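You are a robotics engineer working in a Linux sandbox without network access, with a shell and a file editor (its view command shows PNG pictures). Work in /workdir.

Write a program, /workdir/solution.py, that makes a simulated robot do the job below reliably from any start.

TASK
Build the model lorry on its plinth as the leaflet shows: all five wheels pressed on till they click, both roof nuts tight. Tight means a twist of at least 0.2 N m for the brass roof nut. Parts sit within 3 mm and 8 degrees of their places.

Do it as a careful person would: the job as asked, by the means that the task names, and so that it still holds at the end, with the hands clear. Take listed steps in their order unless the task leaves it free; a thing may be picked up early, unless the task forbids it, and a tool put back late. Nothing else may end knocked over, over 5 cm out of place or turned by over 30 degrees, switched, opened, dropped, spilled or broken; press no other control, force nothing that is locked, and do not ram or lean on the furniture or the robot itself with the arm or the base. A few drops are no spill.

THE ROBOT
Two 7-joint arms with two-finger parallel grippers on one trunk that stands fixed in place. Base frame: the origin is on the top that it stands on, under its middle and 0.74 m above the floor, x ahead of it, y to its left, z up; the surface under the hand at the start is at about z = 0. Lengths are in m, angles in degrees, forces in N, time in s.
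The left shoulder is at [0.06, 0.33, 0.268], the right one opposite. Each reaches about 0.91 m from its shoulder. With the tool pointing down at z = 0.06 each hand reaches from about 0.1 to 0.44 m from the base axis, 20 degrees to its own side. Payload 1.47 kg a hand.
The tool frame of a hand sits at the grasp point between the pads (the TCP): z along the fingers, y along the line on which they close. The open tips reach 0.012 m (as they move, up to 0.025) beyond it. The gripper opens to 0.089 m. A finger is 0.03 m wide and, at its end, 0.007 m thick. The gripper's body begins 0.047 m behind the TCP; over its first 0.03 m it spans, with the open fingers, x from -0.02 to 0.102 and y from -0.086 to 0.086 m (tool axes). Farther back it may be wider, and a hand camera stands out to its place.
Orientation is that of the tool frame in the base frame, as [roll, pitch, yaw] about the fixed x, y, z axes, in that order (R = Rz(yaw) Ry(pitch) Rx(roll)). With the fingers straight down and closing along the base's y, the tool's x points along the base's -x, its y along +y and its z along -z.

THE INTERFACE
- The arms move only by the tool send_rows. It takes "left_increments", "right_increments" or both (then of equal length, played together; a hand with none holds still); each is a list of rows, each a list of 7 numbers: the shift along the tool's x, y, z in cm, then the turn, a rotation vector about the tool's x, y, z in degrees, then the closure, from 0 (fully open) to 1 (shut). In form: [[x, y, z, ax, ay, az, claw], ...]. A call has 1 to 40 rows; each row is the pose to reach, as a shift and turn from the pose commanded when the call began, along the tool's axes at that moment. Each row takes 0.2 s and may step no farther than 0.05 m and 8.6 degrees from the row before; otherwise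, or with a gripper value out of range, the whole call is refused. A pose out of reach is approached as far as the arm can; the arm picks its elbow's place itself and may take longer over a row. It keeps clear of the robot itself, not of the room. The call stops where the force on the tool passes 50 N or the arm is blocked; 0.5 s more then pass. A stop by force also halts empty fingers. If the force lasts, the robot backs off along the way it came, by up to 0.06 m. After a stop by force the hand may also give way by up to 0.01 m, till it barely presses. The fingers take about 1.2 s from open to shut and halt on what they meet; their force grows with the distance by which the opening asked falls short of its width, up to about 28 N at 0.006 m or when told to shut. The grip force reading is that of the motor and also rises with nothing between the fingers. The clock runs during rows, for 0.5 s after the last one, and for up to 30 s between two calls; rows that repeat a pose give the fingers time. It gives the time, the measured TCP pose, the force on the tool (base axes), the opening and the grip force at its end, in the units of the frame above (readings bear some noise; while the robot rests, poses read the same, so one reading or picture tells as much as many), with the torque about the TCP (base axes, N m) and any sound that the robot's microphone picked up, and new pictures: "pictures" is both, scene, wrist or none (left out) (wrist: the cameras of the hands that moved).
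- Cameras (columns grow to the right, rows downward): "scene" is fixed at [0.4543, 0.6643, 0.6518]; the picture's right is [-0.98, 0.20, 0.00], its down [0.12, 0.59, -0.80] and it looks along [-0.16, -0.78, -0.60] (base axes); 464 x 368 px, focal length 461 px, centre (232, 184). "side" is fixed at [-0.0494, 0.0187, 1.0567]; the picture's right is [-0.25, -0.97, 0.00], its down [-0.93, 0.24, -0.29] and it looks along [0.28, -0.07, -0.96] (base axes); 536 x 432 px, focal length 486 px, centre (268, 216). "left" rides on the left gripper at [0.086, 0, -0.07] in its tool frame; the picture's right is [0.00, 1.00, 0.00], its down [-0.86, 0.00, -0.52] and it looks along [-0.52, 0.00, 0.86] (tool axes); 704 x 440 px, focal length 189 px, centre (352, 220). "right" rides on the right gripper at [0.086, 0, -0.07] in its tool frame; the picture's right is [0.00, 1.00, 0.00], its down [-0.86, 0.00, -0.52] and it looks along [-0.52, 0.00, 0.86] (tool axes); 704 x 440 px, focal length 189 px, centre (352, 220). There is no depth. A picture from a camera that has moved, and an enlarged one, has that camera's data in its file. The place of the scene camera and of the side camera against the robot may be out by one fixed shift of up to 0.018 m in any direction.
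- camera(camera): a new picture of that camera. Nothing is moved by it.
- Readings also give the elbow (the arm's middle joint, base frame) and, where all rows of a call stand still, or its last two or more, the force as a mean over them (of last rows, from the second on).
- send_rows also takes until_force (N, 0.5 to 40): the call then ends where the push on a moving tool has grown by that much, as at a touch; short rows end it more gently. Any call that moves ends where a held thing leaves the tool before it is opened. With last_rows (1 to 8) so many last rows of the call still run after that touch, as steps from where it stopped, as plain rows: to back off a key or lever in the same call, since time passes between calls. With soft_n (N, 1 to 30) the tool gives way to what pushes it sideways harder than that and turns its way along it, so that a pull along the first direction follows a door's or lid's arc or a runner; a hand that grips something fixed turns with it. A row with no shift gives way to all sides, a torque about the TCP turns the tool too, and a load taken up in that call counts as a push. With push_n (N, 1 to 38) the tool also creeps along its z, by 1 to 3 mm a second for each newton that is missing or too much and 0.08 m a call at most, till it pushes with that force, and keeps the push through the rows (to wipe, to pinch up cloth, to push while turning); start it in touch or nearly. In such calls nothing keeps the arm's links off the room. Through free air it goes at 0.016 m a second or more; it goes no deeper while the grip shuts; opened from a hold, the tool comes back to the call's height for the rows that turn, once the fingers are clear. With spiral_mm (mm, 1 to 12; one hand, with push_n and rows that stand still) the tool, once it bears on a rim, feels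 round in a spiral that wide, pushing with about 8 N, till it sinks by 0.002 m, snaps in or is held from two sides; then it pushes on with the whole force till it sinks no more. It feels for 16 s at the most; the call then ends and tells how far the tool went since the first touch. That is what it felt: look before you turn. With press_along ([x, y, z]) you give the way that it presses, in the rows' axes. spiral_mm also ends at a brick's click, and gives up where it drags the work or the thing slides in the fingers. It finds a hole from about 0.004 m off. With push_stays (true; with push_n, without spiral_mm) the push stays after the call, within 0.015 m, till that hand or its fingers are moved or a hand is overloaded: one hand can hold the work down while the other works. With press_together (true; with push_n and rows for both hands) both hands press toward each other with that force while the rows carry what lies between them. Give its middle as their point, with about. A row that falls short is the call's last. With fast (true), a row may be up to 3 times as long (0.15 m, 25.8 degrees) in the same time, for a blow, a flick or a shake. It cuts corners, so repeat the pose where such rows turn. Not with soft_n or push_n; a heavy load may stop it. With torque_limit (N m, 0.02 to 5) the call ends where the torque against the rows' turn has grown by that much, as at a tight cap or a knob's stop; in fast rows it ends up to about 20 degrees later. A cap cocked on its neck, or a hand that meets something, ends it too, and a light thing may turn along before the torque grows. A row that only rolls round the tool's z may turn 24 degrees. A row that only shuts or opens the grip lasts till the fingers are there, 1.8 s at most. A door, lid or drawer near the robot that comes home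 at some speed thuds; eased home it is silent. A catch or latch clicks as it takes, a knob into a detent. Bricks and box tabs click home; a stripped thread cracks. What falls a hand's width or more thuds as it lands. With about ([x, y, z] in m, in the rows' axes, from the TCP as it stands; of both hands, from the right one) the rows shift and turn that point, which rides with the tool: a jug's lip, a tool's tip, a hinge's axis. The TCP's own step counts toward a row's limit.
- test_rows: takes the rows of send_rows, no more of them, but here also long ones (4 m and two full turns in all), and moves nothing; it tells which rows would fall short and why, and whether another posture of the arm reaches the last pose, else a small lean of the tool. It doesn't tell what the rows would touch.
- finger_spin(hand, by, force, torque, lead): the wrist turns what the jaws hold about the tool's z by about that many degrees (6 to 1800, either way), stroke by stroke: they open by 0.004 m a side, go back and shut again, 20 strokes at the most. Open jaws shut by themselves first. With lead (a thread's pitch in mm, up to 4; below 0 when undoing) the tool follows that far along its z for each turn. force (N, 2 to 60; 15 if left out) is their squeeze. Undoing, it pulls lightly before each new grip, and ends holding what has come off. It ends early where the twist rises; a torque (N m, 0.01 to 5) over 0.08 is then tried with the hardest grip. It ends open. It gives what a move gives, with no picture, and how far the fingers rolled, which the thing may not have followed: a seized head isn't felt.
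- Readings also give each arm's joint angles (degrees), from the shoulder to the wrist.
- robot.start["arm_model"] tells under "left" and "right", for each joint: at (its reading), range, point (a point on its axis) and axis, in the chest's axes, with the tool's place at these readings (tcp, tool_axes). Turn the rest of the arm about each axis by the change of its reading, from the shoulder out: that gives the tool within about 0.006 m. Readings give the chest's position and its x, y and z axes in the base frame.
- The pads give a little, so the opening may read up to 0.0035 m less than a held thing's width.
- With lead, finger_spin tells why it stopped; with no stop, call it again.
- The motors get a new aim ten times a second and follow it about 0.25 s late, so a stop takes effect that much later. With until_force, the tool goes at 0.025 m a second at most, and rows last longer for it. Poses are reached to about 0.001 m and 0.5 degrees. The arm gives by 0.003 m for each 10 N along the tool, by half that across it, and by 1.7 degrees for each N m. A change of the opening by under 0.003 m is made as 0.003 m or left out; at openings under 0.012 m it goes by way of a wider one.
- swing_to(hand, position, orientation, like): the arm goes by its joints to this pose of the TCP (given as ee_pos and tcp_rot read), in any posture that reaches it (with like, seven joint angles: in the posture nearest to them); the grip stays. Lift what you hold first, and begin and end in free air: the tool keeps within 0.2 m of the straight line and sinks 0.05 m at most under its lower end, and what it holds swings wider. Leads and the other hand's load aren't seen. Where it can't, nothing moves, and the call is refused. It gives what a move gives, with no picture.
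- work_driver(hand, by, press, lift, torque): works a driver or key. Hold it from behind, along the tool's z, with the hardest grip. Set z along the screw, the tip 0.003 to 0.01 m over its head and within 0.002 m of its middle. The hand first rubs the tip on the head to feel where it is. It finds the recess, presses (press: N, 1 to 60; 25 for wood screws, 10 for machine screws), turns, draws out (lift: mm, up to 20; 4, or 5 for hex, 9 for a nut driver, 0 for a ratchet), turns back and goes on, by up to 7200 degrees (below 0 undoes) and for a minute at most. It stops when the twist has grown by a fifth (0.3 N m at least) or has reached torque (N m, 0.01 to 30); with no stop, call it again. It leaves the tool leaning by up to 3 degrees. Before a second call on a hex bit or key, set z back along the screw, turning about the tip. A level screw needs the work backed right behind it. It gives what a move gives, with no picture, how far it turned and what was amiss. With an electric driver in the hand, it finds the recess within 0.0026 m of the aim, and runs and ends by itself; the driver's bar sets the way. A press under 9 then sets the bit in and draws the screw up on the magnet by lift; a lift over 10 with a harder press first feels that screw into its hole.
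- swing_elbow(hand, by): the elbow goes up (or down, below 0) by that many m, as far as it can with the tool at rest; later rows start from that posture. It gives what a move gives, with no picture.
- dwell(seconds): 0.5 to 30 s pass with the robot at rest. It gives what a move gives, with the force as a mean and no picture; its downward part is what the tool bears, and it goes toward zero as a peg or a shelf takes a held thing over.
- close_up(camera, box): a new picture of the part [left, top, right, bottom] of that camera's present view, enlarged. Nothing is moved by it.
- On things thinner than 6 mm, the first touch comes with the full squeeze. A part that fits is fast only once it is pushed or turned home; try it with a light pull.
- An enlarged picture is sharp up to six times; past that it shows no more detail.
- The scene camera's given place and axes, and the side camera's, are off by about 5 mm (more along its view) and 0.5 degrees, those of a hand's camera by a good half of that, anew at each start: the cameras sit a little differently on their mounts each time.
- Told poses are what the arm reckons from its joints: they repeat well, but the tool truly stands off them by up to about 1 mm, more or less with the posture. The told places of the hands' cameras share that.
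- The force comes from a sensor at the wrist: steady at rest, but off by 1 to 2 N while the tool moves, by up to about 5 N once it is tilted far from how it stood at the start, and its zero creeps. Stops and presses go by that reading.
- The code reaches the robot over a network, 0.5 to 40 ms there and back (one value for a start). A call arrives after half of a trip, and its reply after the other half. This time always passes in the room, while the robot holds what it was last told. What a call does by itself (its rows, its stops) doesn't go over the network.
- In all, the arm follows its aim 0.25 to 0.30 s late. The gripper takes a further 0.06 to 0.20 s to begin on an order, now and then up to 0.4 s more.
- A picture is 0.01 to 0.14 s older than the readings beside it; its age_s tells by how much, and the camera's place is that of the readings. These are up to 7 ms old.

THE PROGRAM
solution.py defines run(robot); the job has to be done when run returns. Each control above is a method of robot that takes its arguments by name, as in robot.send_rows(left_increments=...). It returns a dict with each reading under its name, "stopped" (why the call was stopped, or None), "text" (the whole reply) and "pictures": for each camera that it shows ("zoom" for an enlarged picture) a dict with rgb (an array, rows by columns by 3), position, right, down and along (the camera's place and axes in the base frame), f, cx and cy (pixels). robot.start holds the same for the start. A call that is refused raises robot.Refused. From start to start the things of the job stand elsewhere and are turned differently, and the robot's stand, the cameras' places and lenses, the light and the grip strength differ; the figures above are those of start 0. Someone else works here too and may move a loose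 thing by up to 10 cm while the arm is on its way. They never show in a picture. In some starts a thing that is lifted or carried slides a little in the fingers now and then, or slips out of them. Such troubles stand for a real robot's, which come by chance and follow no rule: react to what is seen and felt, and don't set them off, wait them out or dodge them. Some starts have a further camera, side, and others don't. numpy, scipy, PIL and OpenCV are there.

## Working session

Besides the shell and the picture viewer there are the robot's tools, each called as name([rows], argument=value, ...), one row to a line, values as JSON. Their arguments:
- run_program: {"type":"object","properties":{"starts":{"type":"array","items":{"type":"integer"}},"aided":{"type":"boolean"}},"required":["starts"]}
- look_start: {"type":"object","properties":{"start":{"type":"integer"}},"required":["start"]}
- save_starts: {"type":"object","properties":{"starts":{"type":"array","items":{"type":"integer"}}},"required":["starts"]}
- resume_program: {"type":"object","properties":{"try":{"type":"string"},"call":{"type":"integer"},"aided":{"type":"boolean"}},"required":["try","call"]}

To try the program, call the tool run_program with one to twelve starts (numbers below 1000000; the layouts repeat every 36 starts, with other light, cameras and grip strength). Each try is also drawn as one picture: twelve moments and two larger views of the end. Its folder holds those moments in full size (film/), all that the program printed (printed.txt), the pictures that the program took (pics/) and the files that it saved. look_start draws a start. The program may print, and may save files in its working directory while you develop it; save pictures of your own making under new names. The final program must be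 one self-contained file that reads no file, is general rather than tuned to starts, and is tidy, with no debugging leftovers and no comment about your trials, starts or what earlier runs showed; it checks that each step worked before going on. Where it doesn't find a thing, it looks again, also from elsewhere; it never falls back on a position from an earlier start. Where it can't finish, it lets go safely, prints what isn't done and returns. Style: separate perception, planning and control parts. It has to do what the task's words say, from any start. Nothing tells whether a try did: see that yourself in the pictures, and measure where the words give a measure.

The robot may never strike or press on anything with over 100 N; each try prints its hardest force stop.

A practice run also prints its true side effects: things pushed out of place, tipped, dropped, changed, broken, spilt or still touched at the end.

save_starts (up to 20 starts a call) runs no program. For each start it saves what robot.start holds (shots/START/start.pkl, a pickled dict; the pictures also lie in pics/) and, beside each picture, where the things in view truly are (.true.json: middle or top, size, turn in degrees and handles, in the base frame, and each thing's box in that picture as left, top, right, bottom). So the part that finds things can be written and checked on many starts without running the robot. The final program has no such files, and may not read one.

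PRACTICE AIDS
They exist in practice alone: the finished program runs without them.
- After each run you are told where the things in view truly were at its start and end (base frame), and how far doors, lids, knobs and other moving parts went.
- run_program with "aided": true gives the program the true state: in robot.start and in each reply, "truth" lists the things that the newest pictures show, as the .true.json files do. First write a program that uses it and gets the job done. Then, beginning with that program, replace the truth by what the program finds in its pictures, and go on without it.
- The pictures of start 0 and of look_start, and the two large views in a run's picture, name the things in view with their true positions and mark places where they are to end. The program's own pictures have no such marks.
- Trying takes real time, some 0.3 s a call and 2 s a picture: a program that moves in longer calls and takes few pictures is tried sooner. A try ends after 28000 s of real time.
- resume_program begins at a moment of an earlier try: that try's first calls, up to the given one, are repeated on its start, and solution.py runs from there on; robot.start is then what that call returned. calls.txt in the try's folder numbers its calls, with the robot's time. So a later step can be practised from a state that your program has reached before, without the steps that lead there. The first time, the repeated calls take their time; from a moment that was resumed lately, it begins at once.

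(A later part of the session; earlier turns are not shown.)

```bash
cd /workdir; cat src/f2_fitter.py
```

```text
class Fitter:
    """Takes parts up and sets them down."""

    # Where a part that sticks is tried next, across its way in (mm).
    PECKS = ((0, 0), (0, 0), (0, -1.1), (0, 1.1), (1.1, 0), (-1.1, 0), (1.5, -1.5), (-1.5, 1.5), (-1.5, -1.5), (1.5, 1.5))

    def __init__(self, bench, planner, pilot, scout):
        self.bench = bench
        self.planner = planner
        self.pilot = pilot
        self.scout = scout

    def bring(self, move):
        if isinstance(move, Drag):
            return self.drag(move)
        if move.part.kind in BASES:
            return self.shift(move)
        self.take(move)
        move.part.haunts.append((move.place.pose(move.place.short * MM), self.bench.bearer(move.place)))
        self.set_down(move.stand.arm, move.place)

    def take(self, move, lift=20 * MM):
        part, grasp, stand, arm = move.part, move.grasp, move.stand, move.stand.arm
        trace("plan", move)
        planned = part.pose
        self.pilot.travel(stand)
        self.scout.glance(arm)
        arm.grip(opened(grasp.width, TAKING_PLAY))
        self.pilot.go(arm, stand.hover)
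        self.scout.inspect(arm, part, SEATED if any(self.bench.occupant(slot) is part for slot in SLOTS) else ASKEW)
        tilted = np.linalg.norm(planned[2, :3] - part.pose[2, :3]) > 3 * DEG
        tool = (part.pose if tilted else slid(planned, part.pose)) @ inverse(planned) @ stand.tool
        part.mark()
        self.pilot.go(arm, raised(tool, arm.aim[2, 3]))
        self.pilot.go(arm, tool, until_force=TOUCH)
        if not arm.closes_on(grasp.width):
            arm.grip(opened(grasp.width, TAKING_PLAY))
            part.lose()
            raise Setback(f"the fingers missed the {part.kind.name}")
        arm.grasp = grasp
        part.put(part.kind.nearest(inverse(grasp.tool), inverse(arm.tool) @ part.pose), arm.palm)
        arm.move(shifted(arm.aim, lift * Z), stride=7 * MM)

    def carrying(self, arm, place, out, aside=(0, 0)):
        """The tool pose that holds the part so far out of a place, and a little aside (mm)."""
        offset = np.dot(aside, [X, np.abs(np.cross(place.way, X))]) * MM
        if place.bearer:
            offset = self.bench.bearer(place).pose[:3, :3] @ offset
        return shifted(self.bench.goal(place, arm.held, out * MM), offset) @ inverse(arm.held.mounting)

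    def sight(self, arm, place):
        """See the held part and what is to bear it in one picture."""
        part, bearer = arm.held, self.bench.bearer(place)
        spot = self.bench.where(place)[:3, 3]
        around = frame(bearer) if place in SLOTS else cuboid(spot, (0.07, 0.07, 0.005))
        view = arm.look_at(np.vstack([frame(part, 4 * MM), around]))
        seen = self.bench.measure_held(view, part)
        if bearer and self.bench.shows(view, bearer.root):
            self.scout.check(view, bearer.root, LOOSE)
            if bearer.bearer:
                self.bench.measure_fitted(view, bearer)
        if place.bearer and not seen:
            raise Setback(f"the {part.kind.name} is not as it was in the hand")

    def set_down(self, arm, place):
        stand = self.planner.putting(arm, place)
        if stand is None:
            raise Setback(f"no way to set the {arm.held.kind.name} down")
        trace("put", stand)
        self.pilot.travel(stand)
        self.scout.glance(arm)
        self.sight(arm, place)
        outside = self.carrying(arm, place, place.entry + 7)
        self.pilot.go(arm, raised(outside, stand.hover[2, 3]), stride=20 * MM)
        if not place.bearer:
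            arm.move(self.carrying(arm, place, place.short or -6), until_force=TOUCH)
            return self.release(arm, place)
        self.pilot.go(arm, outside, until_force=TOUCH)
        attempt = self.thread if place.threaded else self.lower if place.way[2] else self.slide_on
        for aside in self.PECKS:
            self.sight(arm, place)
            if attempt(arm, place, aside):
                return self.release(arm, place)
        self.pilot.go(arm, self.carrying(arm, place, place.entry + 7))
        raise Setback(f"the {arm.held.kind.name} does not go in")

    def _out(self, arm, place):
        out = self.bench.misfit(place, arm.held)[0] / MM
        trace("out", arm, place)
        return out

    def lower(self, arm, place, aside):
        """Let a part down till it touches. Unless it is home then, lift it off again."""
        self.pilot.go(arm, self.carrying(arm, place, min(self._out(arm, place), place.entry + 3), aside))
        arm.move(self.carrying(arm, place, -2.5, aside), stride=2 * MM, until_force=TOUCH)
        if self._out(arm, place) < place.short + 4.5:
            return True
        arm.move(shifted(arm.aim, 3.5 * MM * Z))
        return False

    def slide_on(self, arm, place, aside):
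        """Slide a wheel onto its axle, bit by bit. The plinth gives way too easily to be felt, so each bit is seen."""
        self.pilot.go(arm, self.carrying(arm, place, place.entry + 3, aside))
        for out, offset, leeway in ((place.entry - 5, aside, 1.7), (place.short, (0, 0), 2.5)):
            arm.move(self.carrying(arm, place, out, offset), stride=2.5 * MM, until_force=TOUCH)
            self.sight(arm, place)
            if self._out(arm, place) > out + leeway:
                arm.move(self.carrying(arm, place, place.entry + 4, offset))
                return False
        return True

    def thread(self, arm, place, aside):
        """Start a nut on its stud with a light push, and try it with a light pull."""
        self.pilot.go(arm, self.carrying(arm, place, place.entry + 3, aside))
        unloaded = arm.force[2]
        arm.move(self.carrying(arm, place, 3, aside), stride=1.5 * MM, until_force=TOUCH)
        self._out(arm, place)
        arm.move(shifted(arm.aim, -1.8 * MM * Z))
        trace("pull", arm.force[2] - unloaded, arm.tool[2, 3] / MM)
        arm.roll(arm.stand.sweep, 15 * DEG)
        self._out(arm, place)
        for _ in range(5):
            arm.move(shifted(arm.aim, 0.9 * MM * Z))
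            trace("pull", arm.force[2] - unloaded, arm.tool[2, 3] / MM)
            if arm.force[2] - unloaded < -2:
                return True
        arm.move(shifted(arm.aim, 3 * MM * Z))
        arm.roll(-arm.stand.sweep)
        return False

    def release(self, arm, place):
        """Let go, lift the hand away and see how the part has come to rest."""
        part, bearer = arm.held, self.bench.bearer(place)
        if place.way[2] and not place.threaded:
            home = self.bench.goal(place, part, place.short * MM)
            part.pose = shifted(part.pose, (home[2, 3] - part.pose[2, 3]) * Z)
        part.hand_to(bearer)
        arm.grip(opened(arm.grasp.width, LEAVING_PLAY))
        if place.rough:
            part.lose()
            back = arm.aim @ pose(-0.06 * Z)
            return arm.reaches(back) and self.pilot.go(arm, back, stride=8 * MM)
        self.pilot.go(arm, shifted(arm.aim, 0.045 * Z), stride=12 * MM)
        self.scout.inspect(arm, part, ASKEW if place.short else SEATED)
        trace("released", self.bench, place, part)

    def let_go(self, arm):
        """Lower what a hand holds onto whatever is under it, and leave it there."""
        arm.move(pose(arm.aim[:3, 3] * [1, 1, 0], arm.aim[:3, :3]), until_force=TOUCH)
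        arm.held.lose()
        arm.grip(opened(arm.grasp.width, TAKING_PLAY))

    def drag(self, move):
        part, stand, arm = move.part, move.stand, move.stand.arm
        trace("drag", part.kind.name, (part.middle / MM).round(), (move.way / MM).round())
        trace("put", stand)
        self.pilot.travel(stand)
        self.scout.glance(arm)
        arm.grip(0)
        self.pilot.go(arm, stand.hover)
        lowest = shifted(stand.tool, -part.corners[:, 2].max() * Z)
        part.mark()
        part.lose()
        if arm.move(stand.tool, until_force=TOUCH) or arm.move(lowest, stride=2 * MM, until_force=TOUCH):
            pressing = shifted(arm.aim, -1.5 * MM * Z)
            arm.move(pressing)
            trace("pressing", arm.force)
            arm.move(shifted(pressing, move.way), stride=4 * MM, until_force=8)

    def shift(self, move):
        """Carry the chassis or a rack to another site, barely off the table."""
        arm, lift = move.stand.arm, 7 * MM
        self.take(move, lift)
        there = self.carrying(arm, move.place, lift / MM)
        if arm.reaches(there):
            arm.move(there, stride=8 * MM, until_force=8)
        arm.move(shifted(arm.aim, -(lift + MM) * Z), stride=2 * MM, until_force=TOUCH)
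        self.release(arm, move.place)


def rolled(first, second):
    """How far a hand that points down has been rolled on from one pose to another, up to nearly a turn."""
    return (heading(inverse(first) @ second) + 10 * DEG) % (2 * np.pi) - 10 * DEG


class Fastener:
    """Presses the wheels home and tightens the nuts."""

    # Twists (N m): the one at which a nut is taken to bear on the roof, and those asked of it in turn to call it tight.
    SNUG = 0.12
    TIGHT = (0.28, 0.25, 0.22)

    def __init__(self, bench, planner, pilot, scout):
        self.bench = bench
        self.planner = planner
        self.pilot = pilot
        self.scout = scout

    def _come_down(self, stand, part, opening):
        """Bring a hand to its stand at the lorry, steered by a look from the hover."""
        if stand is None:
            raise DeadEnd(f"no way to get at the {part.kind.name}")
        trace("put", stand)
        arm, chassis, planned = stand.arm, self.bench.chassis, self.bench.chassis.pose
        self.pilot.travel(stand)
        self.scout.glance(arm)
        arm.grip(opening)
        self.pilot.go(arm, stand.hover)
        self.scout.check(arm.look_at(frame(part, 30 * MM)), chassis, LOOSE)
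        tool = slid(stand.tool, chassis.pose @ inverse(planned) @ stand.tool)
        self.pilot.go(arm, raised(tool, arm.aim[2, 3]))
        self.pilot.go(arm, tool, until_force=TOUCH)
        return arm

    def squeeze(self, step, wheel):
        """Click a wheel home between the fingers, one on its hub and one behind the deck's pins."""
        arm = self._come_down(self.planner.squeezing(step), wheel, FULL_OPENING)
        self.pilot.go(arm, shifted(arm.aim, -SQUEEZE_LEEWAY * self.bench.chassis.pose[:3, :3] @ step.way))
        clicks = arm.clicks
        for _ in range(3):
            if arm.clicks == clicks:
                arm.grip(0)
                arm.stay(3)
                trace("squeezed", arm, arm.clicks - clicks)
                arm.grip(0.07)
        if arm.clicks > clicks:
            wheel.put(step.pose(), self.bench.chassis)
        self.pilot.go(arm, shifted(arm.aim, 0.05 * Z), stride=12 * MM)
        self.scout.inspect(arm, wheel, SEATED if arm.clicks > clicks else ASKEW)
        trace("released", self.bench, step, wheel)

    def press(self, step, wheel):
        """Click the steering wheel home with the shut fingertips."""
        arm = self._come_down(self.planner.pressing(step), wheel, 0)
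        clicks, above = arm.clicks, arm.aim
        for force in (15, 22, 30):
            if arm.clicks == clicks:
                arm.move(shifted(above, -24 * MM * Z), stride=MM, until_force=force)
                trace("pressed", arm, arm.clicks - clicks, (above[2, 3] - arm.tool[2, 3]) / MM)
        self.pilot.go(arm, shifted(above, 0.03 * Z))

    def screw(self, step, nut):
        """Run a nut down stroke by stroke. The last ones are slow, or the whole lorry would turn."""
        stand = self.planner.screwing(step)
        arm = self._come_down(stand, nut, NUT_OPENING)
        strokes = range(int(9 * 2 * np.pi / stand.sweep))
        if not (any(self._stroke(arm, nut, stand.sweep, 23 * DEG, self.SNUG) for _ in strokes)
                and any(self._stroke(arm, nut, 90 * DEG, 3 * DEG, twist) for twist in self.TIGHT)):
            raise Setback("the nut does not come tight")
        nut.put(step.pose(), self.bench.chassis)
        self.pilot.go(arm, shifted(arm.aim, 0.04 * Z), stride=12 * MM)
        self.scout.inspect(arm, nut, SEATED)
        trace("released", self.bench, step, nut)
        if self.bench.misfit(step, nut)[0] > 2.5 * MM:
            raise Setback("the nut is not down")

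    def _stroke(self, arm, nut, angle, stride, twist):
        """Grip the nut, turn it, let go and turn back. Tells whether the twist rose so high."""
        start = arm.aim
        if not arm.closes_on(NUT_WIDTH):
            arm.grip(NUT_OPENING)
            nut.mark()
            nut.lose()
            raise Setback("the fingers missed the nut")
        stopped = arm.roll(angle, stride, torque_limit=twist)
        trace("stroke", arm, rolled(start, arm.tool) / DEG)
        arm.grip(NUT_OPENING)
        arm.roll(-rolled(start, arm.aim))
        if stopped:
            self.pilot.go(arm, start)
        return "torque" in str(stopped)
```

```bash
cd /workdir; cat src/d3_planner.py
```

```text
TAKING_PLAY = 5 * MM
LEAVING_PLAY = 3.5 * MM
SQUEEZE_LEEWAY = 6 * MM
NUT_WIDTH = 24.2 * MM
NUT_OPENING = 35 * MM


def opened(width, play):
    """The opening that leaves so much play on each side of a width; the gripper has no small ones."""
    return min(max(width + 2 * play, 13 * MM), FULL_OPENING)


def footprint(points):
    return cv2.convexHull(points[:, :2].astype(np.float32))


@lru_cache(maxsize=None)
def holds_cleanly(kind, grasp):
    """Whether nothing but the pads touches the part."""
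    return draw_hand(grasp.width + MM).distance(carry(inverse(grasp.tool), kind.shape.surface)) > -0.1 * MM


class Berth:
    """A part as it lies, or as it is to be set down in a place, and the ways in which a hand can attend to it there."""

    def __init__(self, reach, part, place=None):
        self.reach, self.part, self.place = reach, part, place
        self.threaded = bool(place and place.threaded)
        where = reach.bench.where(place, 0 if self.threaded else place.short * MM) if place else part.pose
        self.poses = where @ part.kind.twins
        self.others = reach.bench.surface(carry(where, part.kind.shape.middle), part.family)
        if place and not place.way[2]:
            outside = reach.bench.where(place, (place.entry + 7) * MM)
            self.others = np.vstack([self.others, self.others + where[:3, 3] - outside[:3, 3]])
        moved = inverse(part.pose) if part.load else None
        self.all = skyline(np.vstack([self.others, carry(where, part.kind.shape.surface)] + [
            carry(where @ moved @ thing.pose, thing.kind.shape.surface) for thing in part.family[1:]]))
        self.others = skyline(self.others)
        self.uprightness = part.kind.uprightness(where)
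        self.out_of_reach = set()
        self._crowding, self._stands = {}, {}

    def awkwardness(self, grasps):
        """For each grasp and each twin, the cost of how far the hand leans and of how low its camera looks from."""
        tools = np.array([grasp.tool for grasp in grasps])
        rising = np.einsum("tj,njk->ntk", self.poses[:, 2, :3], tools[:, :3, :3])
        lean, camera = np.arccos(np.clip(-rising[..., 2], -1, 1)), rising @ CAMERA[:3, 3]
        lowest = (rising @ HAND_CORNERS.T).min(-1) + tools[:, :, 3] @ self.poses[:, 2].T
        allowed = (lean < 62 * DEG) & (lowest > 0) & ((camera > -0.015) | bool(self.place and self.place.rough))
        if self.threaded:
            allowed &= (lean < 2 * DEG) & (np.abs(tools[:, :2, 3]).max(1, keepdims=True) < 0.1 * MM)
        if self.place and not self.place.way[2]:
            allowed &= np.abs(tools[:, 2:3, 1]) < 0.5
        return np.where(allowed, 0.15 * (lean / (15 * DEG)) ** 1.3 + 15 * np.maximum(0.066 - camera, 0), np.inf)

    def tools(self, grasp):
        """The tool poses at which the hand has room for a grasp, each with its cost, the least awkward first."""
        costs = self.awkwardness([grasp])[0]
        wide = opened(grasp.width, LEAVING_PLAY if self.place else TAKING_PLAY)
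        for twin in np.argsort(costs)[:np.count_nonzero(costs < costs.min() + 0.5)]:
            tool = self.poses[twin] @ grasp.tool
            if (grasp, twin) not in self._crowding:
                cost = crowding(tool, wide, self.all)
                self._crowding[grasp, twin] = cost if cost == np.inf else max(cost, crowding(tool, grasp.width, self.others))
            if self._crowding[grasp, twin] < np.inf:
                yield tool, costs[twin] + self._crowding[grasp, twin]

    def stands(self, arm, wrist, grasps):
        """The best stand for each of those grasps that have one."""
        known = self._stands.setdefault((arm, wrist), {})
        asked = [(grasp, tool, cost) for grasp in grasps if grasp not in known for tool, cost in self.tools(grasp)]
        found = {grasp: [] for grasp in grasps if grasp not in known}
        for (grasp, _, cost), stand in zip(asked, self.reach.stands(arm, wrist, [tool for _, tool, _ in asked])):
            if stand:
                stand.cost += cost
                found[grasp].append(stand)
        known.update({grasp: cheapest(with_sweeps(all_round) if self.threaded else all_round)
                      for grasp, all_round in found.items()})
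        return {grasp: known[grasp] for grasp in grasps if known[grasp]}


def shortlist(*berths, bearable=np.isfinite):
    """The grasps for which the hand has room at all of some berths, with their costs: the best first, a few of a family."""
    kind, listed = berths[0].part.kind, Counter()
    bounds = [grasp.flaw for grasp in kind.grasps] + sum(berth.awkwardness(kind.grasps).min(1) for berth in berths)
    queue = sorted((bounds[index], index, False) for index in np.flatnonzero(bounds < np.inf))
    while queue and bearable(queue[0][0]):
        cost, index, checked = heapq.heappop(queue)
        grasp = kind.grasps[index]
        if listed[grasp.family] == 2 or grasp.family in berths[0].out_of_reach:
            continue
        if checked:
            listed[grasp.family] += 1
            yield cost, grasp
        elif all(any(berth.tools(grasp)) for berth in berths) and holds_cleanly(kind, grasp):
            cost = grasp.flaw + sum(next(berth.tools(grasp))[1] for berth in berths)
            heapq.heappush(queue, (cost, index, True))


@dataclass(eq=False)
class Move:
    """One hand takes a part with a grasp, at a stand, and sets it down in a place."""
    part: Thing
    grasp: Grasp
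    stand: Stand
    place: Place
    cost: float


@dataclass(eq=False)
class Drag:
    """One hand sets its shut fingertips on a part, from a stand, and draws it some way over the table."""
    part: Thing
    stand: Stand
    way: np.ndarray


class Planner:
    """Chooses which part is brought how, and where a hand has to stand to make it fast."""

    def __init__(self, bench, reach):
        self.bench = bench
        self.reach = reach

    def transfer(self, first, second, limit=np.inf):
        """The best way for one hand from one berth to another. The first berth is the one asked first."""
        best, ranked = None, shortlist(first, second, bearable=lambda cost: cost < limit)
        sizes = itertools.chain([2], itertools.repeat(8))
        while chunk := list(itertools.islice(ranked, next(sizes))):
            unreached = {grasp.family for cost, grasp in chunk if limit == np.inf}
            for surcharge, arm, wrist in self.reach.modes():
                here = first.stands(arm, wrist, [grasp for cost, grasp in chunk if cost + surcharge < limit])
                unreached -= {grasp.family for grasp in here}
                for grasp, stand in second.stands(arm, wrist, list(here)).items():
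                    cost = surcharge + grasp.flaw + here[grasp].cost + stand.cost
                    if cost < limit:
                        best, limit = Move(first.part, grasp, here[grasp], second.place, cost), cost - 0.05
            first.out_of_reach |= unreached
        return best

    def next_move(self, parts, place):
        """The move that brings one of some parts to a place, or else to where it can be taken up better."""
        pairs = [(Berth(self.reach, part), Berth(self.reach, part, place)) for part in parts]
        upright = [(start, goal) for start, goal in pairs if start.uprightness > 0.9]
        best = None
        for start, goal in upright:
            if not best or best.cost > 0.9:
                best = self.transfer(start, goal, best.cost if best else np.inf) or best
        for start, goal in upright:
            if not best or best.cost > 3:
                best = cheapest([best, self.relay(start, goal)])
        for start, goal in pairs:
            if (start, goal) not in upright:
                best = best or self.righting(start) or self.transfer(start, goal) or self.shuffling(start)
        return best

    def relay(self, start, goal):
        """A move to a stop from which the goal can be gained."""
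        part, moves = start.part, []
        for move, between in self._stopovers(start, [*self.slots(part), *self.stops(part, part.kind.rests[:1])]):
            if onward := self.transfer(goal, between):
                moves.append(replace(move, cost=move.cost + 1 + onward.cost))
            if len(moves) == 3:
                break
        return cheapest(moves)

    def righting(self, start):
        """A move that leaves a fallen part in a slot, or nearer to upright.

        Where the hand cannot turn so far, or the table is in its way, the part is left to tip or fall the last bit.
        """
        part, kind = start.part, start.part.kind
        better = [rest for rest in kind.rests if kind.uprightness(rest) > start.uprightness + 0.3]
        tips = kind.tips if better else []
        for stops in (self.slots(part), *(self.stops(part, [rest]) for rest in better),
                      self.stops(part, tips, fall=1), self.stops(part, tips + better, fall=11)):
            if best := cheapest(move for move, _ in itertools.islice(self._stopovers(start, stops), 4)):
                return best
        return None

    def shuffling(self, start):
        """A move that lays a fallen part elsewhere and turned otherwise, so that it can be righted."""
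        stopovers = self._stopovers(start, self.stops(start.part, start.part.kind.rests))
        return next((move for move, between in itertools.islice(stopovers, 24) if self.righting(between)), None)

    def _stopovers(self, start, stops):
        """The moves from a berth to those of some stops that can be reached, each with the berth that it leads to."""
        for stop in stops:
            between = Berth(self.reach, start.part, stop)
            if move := self.transfer(start, between):
                yield move, between

    def slots(self, part):
        """The empty slots in the racks that a part fits."""
        return (slot for slot in SLOTS if slot.kind is part.kind and self.bench.bearer(slot) in self.bench.placed
                and not self.bench.occupant(slot))

    def stops(self, part, rests, reserved=(), fall=0):
        """Places on open spots of the table where a part can be put down for a while, or let fall (mm)."""
        kind, spots = part.kind, self.open_spots(part, reserved)
        for rest in rests:
            yaws = np.arange(0, 360 / (kind.turns if abs(rest[2, 2]) > 0.9 else 1), 45) * DEG
            for spot, yaw in itertools.product(spots, yaws):
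                where = pose(spot, turn(Z, yaw)) @ shifted(rest, -carry(rest, kind.shape.middle) * [1, 1, 0])
                yield Place(kind, None, where[:3, 3] / MM, 3 + fall, where[:3, :3], short=fall)

    def open_spots(self, part, reserved, count=4):
        """A few spots, well apart and off any reserved ground, with room for a part and easy for both arms to reach."""
        radius = part.kind.shape.radius
        spots = self.bench.room.open_spots(radius + 0.02)
        taken = [*reserved, *(footprint(thing.corners) for thing in self.bench.standing if thing is not part)]
        room = -np.array([max(cv2.pointPolygonTest(each, spot[:2], True) for each in taken) for spot in spots]) - radius
        from_feet = np.linalg.norm(spots[:, None] - FEET, axis=-1)
        costs = (from_feet[:, 1:].max(1) - 6 * np.minimum(room, 0.07) - 3 * np.minimum(from_feet.min(1), 0.26))
        chosen = []
        for index in np.argsort(costs):
            if room[index] > 0.025 and all(np.linalg.norm(spots[index] - spot) > 0.09 for spot in chosen):
                chosen.append(spots[index])
        return chosen[:count]

    def putting(self, arm, place):
        """The stand at which an arm can set down in a place what it holds."""
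        return Berth(self.reach, arm.held, place).stands(arm, arm.wrist, [arm.grasp]).get(arm.grasp)

    def stowing(self, arm):
        """Places where an arm can be rid of what it holds: a slot, a steady rest, or at worst just as it is held."""
        part = arm.held
        for stops in (self.slots(part), self.stops(part, [*part.kind.rests, part.kind.resting(part.pose[:3, :3])])):
            yield from itertools.islice((stop for stop in stops if self.putting(arm, stop)), 1)

    def squeezing(self, step):
        """A stand a little outside that with one fingertip on a wheel's hub and the other behind the deck's pins."""
        side, chassis = step.way[1], self.bench.chassis
        tilt = turn(X, -side * 21 * DEG)
        hub = np.array([step.spot[0], side * 49, AXLE_LEVEL - 5.5]) * MM
        middle = hub + tilt @ [0, -side * 0.0285, tip_reach(0.056)] + SQUEEZE_LEEWAY * step.way
        tools = [chassis.pose @ pose(middle, tilt @ hand_down(yaw)) for yaw in (0, np.pi)]
        return self.reach.best_stand(tools, FULL_OPENING, self.bench.surface(tools[0][:3, 3], chassis.family))

    def _all_round(self, step, height):
        spot = self.bench.where(step, height)[:3, 3]
        return [pose(spot, hand_down(yaw)) for yaw in np.arange(0, 360, 15) * DEG]

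    def pressing(self, step):
        """A stand with the shut fingertips a little above the steering wheel."""
        tools = self._all_round(step, 12.5 * MM + tip_reach(0))
        return self.reach.best_stand(tools, 0, self.bench.surface(tools[0][:3, 3]))

    def screwing(self, step):
        """A stand with the fingers round a nut, well off the roof."""
        tools = self._all_round(step, 6 * MM + tip_reach(NUT_WIDTH))
        return self.reach.best_stand(tools, NUT_OPENING, np.zeros((0, 3)), turning=True)


class Arranger:
    """Plans the moves that make room for the arms: the chassis or a rack is shifted, or a part is put aside."""

    def __init__(self, bench, reach, planner):
        self.bench = bench
        self.reach = reach
        self.planner = planner

    def better_site(self, steps):
        """The next move toward having the chassis, shifted as little as will do, where the arms can see to some steps.

        None if it stands well as it is, or if no such site is near.
        """
        chassis, steps = self.bench.chassis, list(steps)
        if self._workable(steps):
            return None
        span = np.arange(-7, 8) * 0.02
        for site, swept, blockers in self._sites(chassis, itertools.product(span, span, np.arange(-4, 5) * 15 * DEG)):
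            away = dict.fromkeys(blockers)
            with self.bench.supposing({chassis: site, **away}):
                workable = self._workable(steps)
            with self.bench.supposing(away):
                slide = workable and self._sliding(chassis, site)
            if slide and (move := self._removal(blockers, swept) if blockers else slide):
                return move
        return None

    def _workable(self, steps):
        """Whether all of some steps are in easy reach. One that is not is put first, to be asked first next time."""
        hard = next((step for step in steps if not self._in_easy_reach(step)), None)
        steps.sort(key=lambda step: step is not hard)
        return hard is None

    def _in_easy_reach(self, step):
        on_bed = next(each for each in LEAFLET if each.kind is BED).pose() if step.bearer is BED else np.eye(4)
        where = on_bed @ step.pose()
        direct = Place(step.kind, CHASSIS, where[:3, 3] / MM, step.entry, where[:3, :3], step.way, step.short)
        if step.kind is WHEEL and not ((stand := self.planner.squeezing(step)) and stand.cost < 1.6):
            return False
        berth = Berth(self.reach, Thing(step.kind), direct)
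        ranked = list(itertools.islice(shortlist(berth), 6))
        grasps = [grasp for cost, grasp in ranked if cost < min(ranked[0][0] + 0.12, 1.0)]
        return any(stand.cost < 1.5 for _, arm, wrist in self.reach.modes() if not wrist
                   for stand in berth.stands(arm, wrist, grasps).values())

    def effort(self, part):
        """The least cost at which a hand can take a part where it lies."""
        berth = Berth(self.reach, part)
        grasps = [grasp for _, grasp in itertools.islice(shortlist(berth), 30)]
        return min((surcharge + grasp.flaw + stand.cost for surcharge, arm, wrist in self.reach.modes()
                    for grasp, stand in berth.stands(arm, wrist, grasps).items()), default=np.inf)

    def towing(self, rack):
        """A move that draws a rack a little aside, if that makes it much easier to take what it holds."""
        def hardest(site):
            with self.bench.supposing({rack: site}):
                return max(map(self.effort, rack.load), default=0)

        shifts = [(*(0.038 * turn(Z, bearing) @ X)[:2], yaw) for bearing in np.arange(8) * 45 * DEG
                  for yaw in (0, 20 * DEG, -20 * DEG)]
        limit = min(hardest(rack.pose) - 0.8, 9)
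        sites = [(hardest(site), site) for site, _, blockers in self._sites(rack, shifts) if limit > 1 and not blockers]
        moves = (self._sliding(rack, site) for cost, site in sorted(sites, key=lambda each: each[0]) if cost < limit)
        return next(filter(None, moves), None)

    def clearing(self, part):
        """A move that takes away a neighbour which keeps the hands from a part."""
        near = sorted((thing for thing in self.bench.standing if thing is not part and thing.kind not in BASES),
                      key=lambda thing: np.linalg.norm(thing.middle - part.middle))[:4]
        for count in range(1, 5) if self.effort(part) == np.inf else ():
            for group in itertools.combinations(near, count):
                with self.bench.supposing(dict.fromkeys(group)):
                    helps = self.effort(part) < np.inf
                if helps and (move := self._removal(group, footprint(cuboid(part.middle, 0.1)))):
                    return move
        return None

    def dragging(self, part):
        """The way to draw a part that no hand can take a little into the open."""
        others = [footprint(thing.corners) for thing in self.bench.standing if thing is not part]
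        top = np.r_[carry(part.pose, part.kind.shape.balance)[:2], part.corners[:, 2].max() + 4 * MM]

        def room(spot):
            return min(-max(cv2.pointPolygonTest(each, spot[:2], True) for each in others), 0.07, spot[0] - 0.02,
                       np.linalg.norm(spot - FEET, axis=1).min() - 0.12, self.bench.room.clearance(spot[None])[0] - 0.04)

        def touching(axes):
            corners = draw_hand(0).corners @ axes.T
            return pose(top - corners[corners[:, 2] < corners[:, 2].min() + 0.1 * MM].mean(0), axes)

        bearings = np.arange(0, 360, 20) * DEG
        way = max((0.045 * turn(Z, bearing) @ X for bearing in bearings), key=lambda way: room(top + way / 3) + room(top + way))
        for lean in np.array([0, -20, 20, -40, -55]) * DEG:
            tools = [touching(hand_down(yaw, lean)) for yaw in bearings]
            if stand := self.reach.best_stand(tools, 0, self.bench.surface(top)):
                return Drag(part, stand, way)
        return None

    def tidying(self, parts, step):
        """A move that takes one of some loose parts off the lorry or from beside it: to a step's place, or else away."""
        chassis = self.bench.chassis
        ground = footprint(np.vstack([chassis.corners + offset for offset in cuboid(0, 15 * MM)]))
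        strays = [part for part in parts if part.root is chassis
                  or part.stray and cv2.intersectConvexConvex(ground, footprint(part.corners))[0] > 0]
        fitting = [part for part in strays if part.kind is step.kind]
        return self.planner.next_move(fitting, step) or self._removal(strays, ground)

    def _removal(self, parts, reserved):
        """A move that puts one of some parts on an open spot, off some reserved ground: upright, or else as it lies."""
        for part in parts:
            start = Berth(self.reach, part)
            for rest in (part.kind.rests[0], part.kind.resting(part.pose[:3, :3])):
                for stop in itertools.islice(self.planner.stops(part, [rest], [reserved]), 12):
                    if move := self.planner.transfer(start, Berth(self.reach, part, stop)):
                        return move
        return None

    def _sites(self, thing, shifts):
        """Of some shifts and turns of a thing, those that only loose parts hinder, the least troublesome first.

        For each: the site, the ground that is swept on the way there, and those parts.
        """
        home, sole = thing.pose, thing.kind.shape.surface[::7]
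        sole = sole[sole[:, 2] < sole[:, 2].min() + MM]
        others = {other: footprint(other.corners) for other in self.bench.standing if other is not thing}

        def room(site):
            spots = carry(site, sole)
            return min(np.linalg.norm(spots[:, None] - FEET, axis=-1).min() - 0.063, spots[:, 0].min() - 0.05,
                       self.bench.room.clearance(spots + 0.01 * Z).min())

        found = []
        for x, y, yaw in shifts:
            way = [pose(home[:3, 3] + [share * x, share * y, 0], turn(Z, share * yaw) @ home[:3, :3]) for share in (0, 0.5, 1)]
            swept = footprint(np.vstack([carry(site, thing.kind.shape.corners) + offset
                                         for site, margin in zip(way, (0, 5, 12)) for offset in cuboid(0, margin * MM)]))
            blockers = [other for other, ground in others.items() if cv2.intersectConvexConvex(swept, ground)[0] > 0]
            if all(other.kind not in BASES for other in blockers) and min(map(room, way[1:])) > min(room(home), 0.012):
                found.append((np.hypot(np.hypot(x, y), 0.1 * yaw) + 0.04 * len(blockers), way[-1], swept, blockers))
        return [each[1:] for each in sorted(found, key=lambda each: each[0])]

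    def _sliding(self, thing, site):
        """A move of the chassis or a rack that the hand can make without leaving the table."""
        place = Place(thing.kind, None, site[:3, 3] / MM, 0, site[:3, :3])
        start, goal = Berth(self.reach, thing), Berth(self.reach, thing, place)
        for _, grasp in itertools.islice(shortlist(start, goal), 12):
            for _, arm, wrist in self.reach.modes():
                here, there = (berth.stands(arm, wrist, [grasp]).get(grasp) for berth in (start, goal))
                if here and there and grasp.flaw < 0.5 and np.abs(here.above - there.above).max() < 100 * DEG:
                    return Move(thing, grasp, here, place, here.cost + there.cost)
        return None
```

```bash
cd /workdir; cat brief.py exp/k1.py exp/dev.py; ls runs | grep 038
```

```text
"""brief.py NNN [start] [-c n]: per start the steps' times and each setback with n lines before it"""
import sys,glob,re
a=sys.argv[1:]; n=int(a[a.index('-c')+1]) if '-c' in a else 0; m=int(a[a.index('-m')+1]) if '-m' in a else 5
pat=a[0]+'_start'+(a[1] if len(a)>1 and a[1].isdigit() else '*')
for f in sorted(glob.glob(f'/workdir/runs/{pat}/log.txt'),key=lambda f:int(re.search(r'start(\d+)',f)[1])):
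    L=open(f).read().splitlines(); print('==',f.split('/')[-2],L[-1][:80]); step='-'; k=0
    for i,l in enumerate(L):
        if ' STEP ' in l: step=' '.join(l.split()[2:4]); k=0
        if re.search('SETBACK|Error|REFUSED|thud|crack',l):
            k+=1
            if k<=m:
                for x in L[max(0,i-n):i]: print('      ',x[:150])
                print(f'  [{step}]',l[:150])

# practice only: let each part fall once on purpose, to try the recovery
PLAN = dict(rng=None, armed=False, drag=False)
def _drop(arm, toward):
    rng = PLAN['rng']; PLAN['armed'] = False; part = arm.held
    way = unit((toward - arm.aim[:3, 3]) * [1, 1, 0] + rng.normal(0, .03, 3) * [1, 1, 0]) * rng.uniform(0, .012)
    tilt = unit(rng.normal(0, 1, 3) * [1, 1, 0]) * rng.uniform(2, 5) * DEG
    back = arm.aim; shift = back[:3, :3].T @ way
    rows = [[*map(float, shift * k * 100), *map(float, tilt * k / DEG), 1.0 if k < 4 else 0.0] for k in range(1, 7)]
    say('DROP', part.kind.name, (arm.aim[:3, 3] / MM).round())
    arm.reading = arm.robot.send_rows(**{arm.side + '_increments': rows}); arm.palm.put(arm.tool); arm.aim = arm.tool
    part.lose(); arm.claw = 0.0
    arm.move(back)
    raise Upset('dropped on purpose')
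_fly0 = Pilot.fly
def _fly(self, arm, goal):
    if not (PLAN['armed'] and arm.held and arm.held.kind not in BASES): return _fly0(self, arm, goal)
    legs = next(Router(self.reach, arm, goal).routes()); rng = PLAN['rng']
    count = len(legs) if rng.random() < .3 else rng.integers(0, len(legs) + 1)
    for leg in legs[:count]: self._swing(arm, leg)
    _drop(arm, arm.stand.tool[:3, 3])
Pilot.fly = _fly
_fetching0 = Builder.fetching
def _fetching(self, step):
    strays = [p for p in self.bench.standing if p.stray and p.kind is step.kind]
    if PLAN['drag'] and strays and not PLAN['armed']:
        PLAN['drag'] = False
        if d := self.arranger.dragging(strays[0]): return d
    loose = [p for p in self.bench.placed if p.kind is step.kind and p not in self.fitted.values() and not p.stray]
    if not PLAN['armed'] and PLAN['must'] and any(p.last_seen is not None for p in self.bench.all(step.kind) if p not in self.fitted.values()):
        hide = [p for p in loose if p.last_seen is None]
        keep = dict(self.fitted); self.fitted.update({i: p for i, p in enumerate(hide)})
        try: return _fetching0(self, step)
        finally: self.fitted.clear(); self.fitted.update(keep)
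    return _fetching0(self, step)
Builder.fetching = _fetching
Fastener.screw = lambda self, step, nut: None
def main(b):
    b.scout.survey()
    seed = int(abs(b.bench.chassis.pose[:2, 3] @ [1e5, 3e5])); PLAN['rng'] = rng = np.random.default_rng(seed)
    steps = [(0, 4, 6, 8, 9, 11, 13, 14), (3, 5, 7, 9, 10, 12, 13, 15)][int(b.bench.chassis.pose[0, 3] * 100) % 2]
    b.site = b.bench.chassis.pose if b.arranger._workable([LEAFLET[k] for k in steps]) else None
    for n, k in enumerate(steps):
        if CALLS[0] > 900: break
        step = LEAFLET[k]; trace('step', b, step)
        PLAN.update(armed=True, drag=n == 1, must=True); b.ACTIONS = 14
        ok = b.carry_out(step); say('RESULT', step.kind.name, ok); print(step.kind.name, ok)
        if not ok:
            PLAN['armed'] = False
            for arm in b.arms:
                if arm.held:
                    try: b.get_rid(arm)
                    except Setback: pass
            for t in b.bench.lost: t.sought = True
    b.finish()


import pickle, time, os, glob
np.set_printoptions(precision=2, suppress=True, linewidth=170)
VIEWS, STATES, LOG, CALLS = [], {}, open('log.txt', 'w'), [0]
RESUME = None
def say(*a):
    print(CALLS[0], *a, file=LOG, flush=True)
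_view0 = Arm._view
def _logged(self, picture):
    v = _view0(self, picture)
    with open('views.pkl', 'ab') as f:
        pickle.dump(dict(clock=self.reading['clock'], side=self.side, tool=self.tool, opening=self.opening, mount=self.mount, call=CALLS[0],
                      f=v.focal, centre=v.centre, sum=int(picture['rgb'][::7, ::7].sum()), posture=self.posture, state=snapshot(B[0], False) if B else None), f)
    return v
Arm._view = _logged
B = []
def snapshot(b, full=True):
    T = b.bench.things + [a.palm for a in sorted(b.arms, key=lambda a: a.side)]
    ix = lambda t: T.index(t) if t else None
    d = dict(things=[(t.mounting, ix(t.bearer)) for t in T], fitted={LEAFLET.index(s): T.index(t) for s, t in b.fitted.items()})
    if full:
        d.update(plain=b.bench.room.plain, heights=b.bench.room.heights.astype(np.float16), first=b.arms[0].side, site=b.site, lore=[(t.last_seen, [(m, ix(x)) for m, x in t.haunts]) for t in T],
                 arms={a.side: dict(reading={k: v for k, v in a.reading.items() if k not in ('pictures', 'truth')}, aim=a.aim, claw=a.claw, mount=a.mount, calibrated=a.calibrated) for a in b.arms},
                 more={a.side: (a.stand and (a.stand.tool, a.stand.hover, a.stand.gate, a.stand.above, a.stand.cost, a.stand.sweep), a.grasp and (a.grasp.tool, a.grasp.width, a.grasp.flaw)) for a in b.arms})
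    return d
def restore(b, d):
    T = b.bench.things + [a.palm for a in sorted(b.arms, key=lambda a: a.side)]
    for t, (m, i) in zip(T, d['things']): t.put(m, None if i is None else T[i])
    b.fitted.update({LEAFLET[s]: T[t] for s, t in d['fitted'].items()})
    if 'heights' in d:
        b.bench.room.heights = d['heights'].astype(float); b.bench.room.plain = d.get('plain', d['heights'] == 0); b.bench.room.settle(); b.site = d.get('site')
        for a in b.arms: a.__dict__.update(d['arms'][a.side])
        for t, (seen, haunts) in zip(T, d.get('lore', [])): t.last_seen, t.haunts = seen, [(m, None if i is None else T[i]) for m, i in haunts]
        for a in b.arms if 'more' in d else []:
            s, g = d['more'][a.side]; a.stand, a.grasp = s and Stand(a, *s), g and Grasp(*g)
        b.arms.sort(key=lambda a: a.side != d['first'])
def keep(b, key=None):
    STATES[key or CALLS[0]] = snapshot(b); pickle.dump(STATES, open('states.pkl', 'wb'))
def tw(t): return np.r_[t[:3] / MM, t[3:] / DEG].round(1)
TRUTH = [None]
def versus(kind, where):
    m = carry(where, kind.shape.middle); T = TRUTH[0] or []
    T = T['things'] if isinstance(T, dict) else T
    t = min(T, key=lambda t: np.linalg.norm(t['centre'] - m), default=None)
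    return 'err %s' % ((m - t['centre']) / MM).round(1) if t and np.linalg.norm(t['centre'] - m) < .012 else ''
def told(s): return '%s lean %.0f %s cost %.2f ret %.2f sweep %.0f' % (s.arm.side, np.arccos(min(1, -s.tool[2, 2])) / DEG, (s.above / DEG).round().astype(int), s.cost, np.hypot(*(s.gate - s.tool)[:2, 3]), s.sweep / DEG)
def mis(bench, place, part): return 'out %.1f aside %.1f turn %.1f' % tuple(np.array(bench.misfit(place, part)) / [MM, MM, DEG])
def trace(tag, *a):
    if tag == 'measure': say('    measure', a[0].kind.name, 's %.2f m %.3f c %.2f' % (a[1].support, a[2], a[3]), tw(np.r_[a[1].pose[:3, 3] - a[0].pose[:3, 3], to_twist(a[1].pose @ inverse(a[0].pose))[3:]]), versus(a[0].kind, a[1].pose))
    elif tag == 'identify':
        r = sorted(((round(float(f.support), 2), t.kind.name, (f.pose[:3, 3] / MM).round(), f.pose[2, :3].round(1)) for t, f in a[0].items()), key=lambda x: -x[0])[:2]
        if r and r[0][0] > .2: say('  identify', *r[0], '|', *r[1][:2] if len(r) > 1 else '')
    elif tag == 'mount': say('mount', tw(to_twist(inverse(CAMERA) @ a[0].pose)), round(a[0].support, 2))
    elif tag == 'plan':
        m = a[0]; say('  plan', m.part.kind.name, (m.part.middle / MM).round(), 'to', m.place.bearer.name if m.place.bearer else 'TABLE %s' % np.round(m.place.spot), 'w %.1f' % (m.grasp.width / MM), 'tip', (carry(m.grasp.tool, tip_reach(m.grasp.width) * Z) / MM).round(), 'total %.2f' % m.cost, told(m.stand))
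    elif tag == 'put': say('  put', told(a[0]))
    elif tag == 'grip': say('    grip %.1f (%.1f)' % (a[0].opening / MM, a[1] / MM), a[0].reading[a[0].side + '_gripper_force'])
    elif tag == 'out': say('   ', mis(B[0].bench, a[1], a[0].held), 'F', a[0].force, 'touch' if a[0].reading['stopped'] else '')
    elif tag == 'released': say('  released', mis(*a))
    elif tag == 'squeezed': say('  squeezed %.1f' % (a[0].opening / MM), a[1], a[0].force)
    elif tag == 'pressed': say('  pressed', a[1], '%.1f' % a[2])
    elif tag == 'stroke': say('  stroke %.0f z %.1f w %.1f' % (a[1], a[0].tool[2, 3] / MM, a[0].opening / MM), a[0].force, a[0].reading[a[0].side + '_ft_torque'], (a[0].posture / DEG).round())
    elif tag == 'step':
        say('STEP', LEAFLET.index(a[1]), a[1].kind.name, 'clock', a[0].arms[0].reading['clock'], 'real %.0f' % (time.time() - T0)); keep(a[0])
    elif tag == 'setback': say('SETBACK', a[1]); keep(a[0])
    else: say(' ', tag, *a)
T0 = time.time()
class Counted:
    def __init__(self, robot, start): self._r = robot; self.start = start; self.Refused = robot.Refused
    def __getattr__(self, name):
        def call(**k):
            try: r = getattr(self._r, name)(**k)
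            except self.Refused as e:
                say('   REFUSED', name, np.round(k.get('like', 0)), str(e)[:300]); raise
            CALLS[0] += 1
            if r.get('truth'): TRUTH[0] = r['truth']
            if name == 'test_rows' and 'short by' in r['text']: say('   ?', r['text'][:260])
            if r.get('heard') or (r.get('stopped') and ('until_force' not in k or 'asked' not in r['stopped'])): say('   !', name, str(r.get('stopped'))[:110], r.get('heard'))
            return r
        return call
def run(robot):
    import traceback
    start = robot.start
    if RESUME:
        folder, call = RESUME; CALLS[0] = call
        start = pickle.load(open(glob.glob(f'/workdir/runs/{folder}/**/first.pkl', recursive=True)[0], 'rb'))
    pickle.dump(start, open('first.pkl', 'wb'))
    b = Builder(Counted(robot, start)); B.append(b)
    if RESUME: restore(b, pickle.load(open(glob.glob(f'/workdir/runs/{folder}/**/states.pkl', recursive=True)[0], 'rb'))[call])
    try: (main if 'main' in globals() else Builder.build)(b)
    except Exception:
        say(traceback.format_exc()); print(traceback.format_exc()[-300:])
    keep(b, 'end')
    say('END real %.0f cpu %.0f' % (time.time() - T0, time.process_time()), 'fitted', len(b.fitted))
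038_start144
038_start151
038_start161
038_start163
038_start164
038_start172
```

```bash
cd /workdir; awk '/STEP .* sideboard/{p=1} p{print} /RESULT sideboard/{p=0}' runs/038_start161/log.txt | cut -c1-200 | head -120
```

```text
513 STEP 11 sideboard clock 748.2 real 1738
513   plan sideboard [ 261. -317.   24.] to load bed w 1.5 tip [0. 0. 4.] total 0.84 left lean 0 [-73  48   0  50   0  82  13] cost 0.77 ret 0.00 sweep 0
520     measure board rack s 0.74 m 0.000 c 0.88 [-0.3 -0.8  0.4 -0.4  0.2 -0.1] 
520     measure sideboard s 0.78 m 0.000 c 0.98 [-0.1 -0.  -0.1  0.5  0.   0. ] err [ 1.3 -0.7  0.1]
523     grip 1.6 (1.5) 23.8
524   put left lean 0 [-57  17   0  99   0  65  37] cost 0.01 ret 0.00 sweep 0
527 DROP sideboard [ 359. -134.  210.]
529 SETBACK dropped on purpose
534   identify 0.57 sideboard [ 443. -262.    3.] [0. 1. 0.] |
534 SETBACK no sideboard can be brought to its place
537   identify 0.7 sideboard [ 445. -261.    3.] [0. 1. 0.] |
537   drag sideboard [ 452. -263.    3.] [-23. -39.   0.]
537   put right lean 0 [  9 -12   0 133   0  59 129] cost 0.01 ret 0.00 sweep 0
548   identify 0.66 sideboard [ 445. -261.    3.] [0. 1. 0.] |
548   drag sideboard [ 452. -263.    3.] [-23. -39.   0.]
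548   put right lean 0 [  9 -12   0 133   0  59 129] cost 0.01 ret 0.00 sweep 0
559   identify 0.75 sideboard [ 446. -261.    3.] [0. 1. 0.] |
559   drag sideboard [ 453. -263.    3.] [-34. -29.   0.]
559   put right lean 0 [  9 -12   0 132   0  59 129] cost 0.01 ret 0.00 sweep 0
570   identify 0.69 sideboard [ 444. -262.    3.] [0. 1. 0.] |
570   drag sideboard [ 451. -264.    3.] [-23. -39.   0.]
570   put right lean 0 [  9 -12   0 133   0  59 129] cost 0.01 ret 0.00 sweep 0
582   identify 0.67 sideboard [ 445. -262.    3.] [0. 1. 0.] |
582   drag sideboard [ 452. -264.    3.] [-23. -39.   0.]
582   put right lean 0 [  9 -12   0 133   0  59 129] cost 0.01 ret 0.00 sweep 0
593   identify 0.73 sideboard [ 444. -262.    3.] [0. 1. 0.] |
593   drag sideboard [ 452. -264.    3.] [-23. -39.   0.]
593   put right lean 0 [  9 -12   0 133   0  59 129] cost 0.01 ret 0.00 sweep 0
604   identify 0.68 sideboard [ 443. -261.    3.] [0. 1. 0.] |
604   drag sideboard [ 450. -264.    3.] [-23. -39.   0.]
604   put right lean 0 [  9 -12   0 133   0  59 129] cost 0.01 ret 0.00 sweep 0
612   pressing [-1.  -0.2  2.2]
617   identify 0.74 sideboard [ 424. -298.    3.] [0. 1. 0.] |
617   drag sideboard [ 431. -301.    3.] [ -8. -44.   0.]
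617   put right lean 0 [  4 -17   0 137   0  60  84] cost 0.00 ret 0.00 sweep 0
628   identify 0.7 sideboard [ 423. -299.    3.] [0. 1. 0.] |
628   drag sideboard [ 430. -301.    3.] [ -8. -44.   0.]
628   put right lean 0 [  4 -17   0 137   0  60  84] cost 0.00 ret 0.00 sweep 0
639   identify 0.66 sideboard [ 423. -299.    3.] [0. 1. 0.] |
639   drag sideboard [ 431. -301.    3.] [ -8. -44.   0.]
639   put right lean 0 [  4 -17   0 137   0  60  84] cost 0.00 ret 0.00 sweep 0
650   identify 0.76 sideboard [ 424. -299.    3.] [0. 1. 0.] |
650   drag sideboard [ 431. -301.    3.] [ -8. -44.   0.]
650   put right lean 0 [  4 -17   0 137   0  60  84] cost 0.00 ret 0.00 sweep 0
661   identify 0.66 sideboard [ 423. -299.    3.] [0. 1. 0.] |
661   drag sideboard [ 430. -301.    3.] [ -8. -44.   0.]
661   put right lean 0 [  4 -17   0 138   0  60  84] cost 0.00 ret 0.00 sweep 0
668 RESULT sideboard False
```

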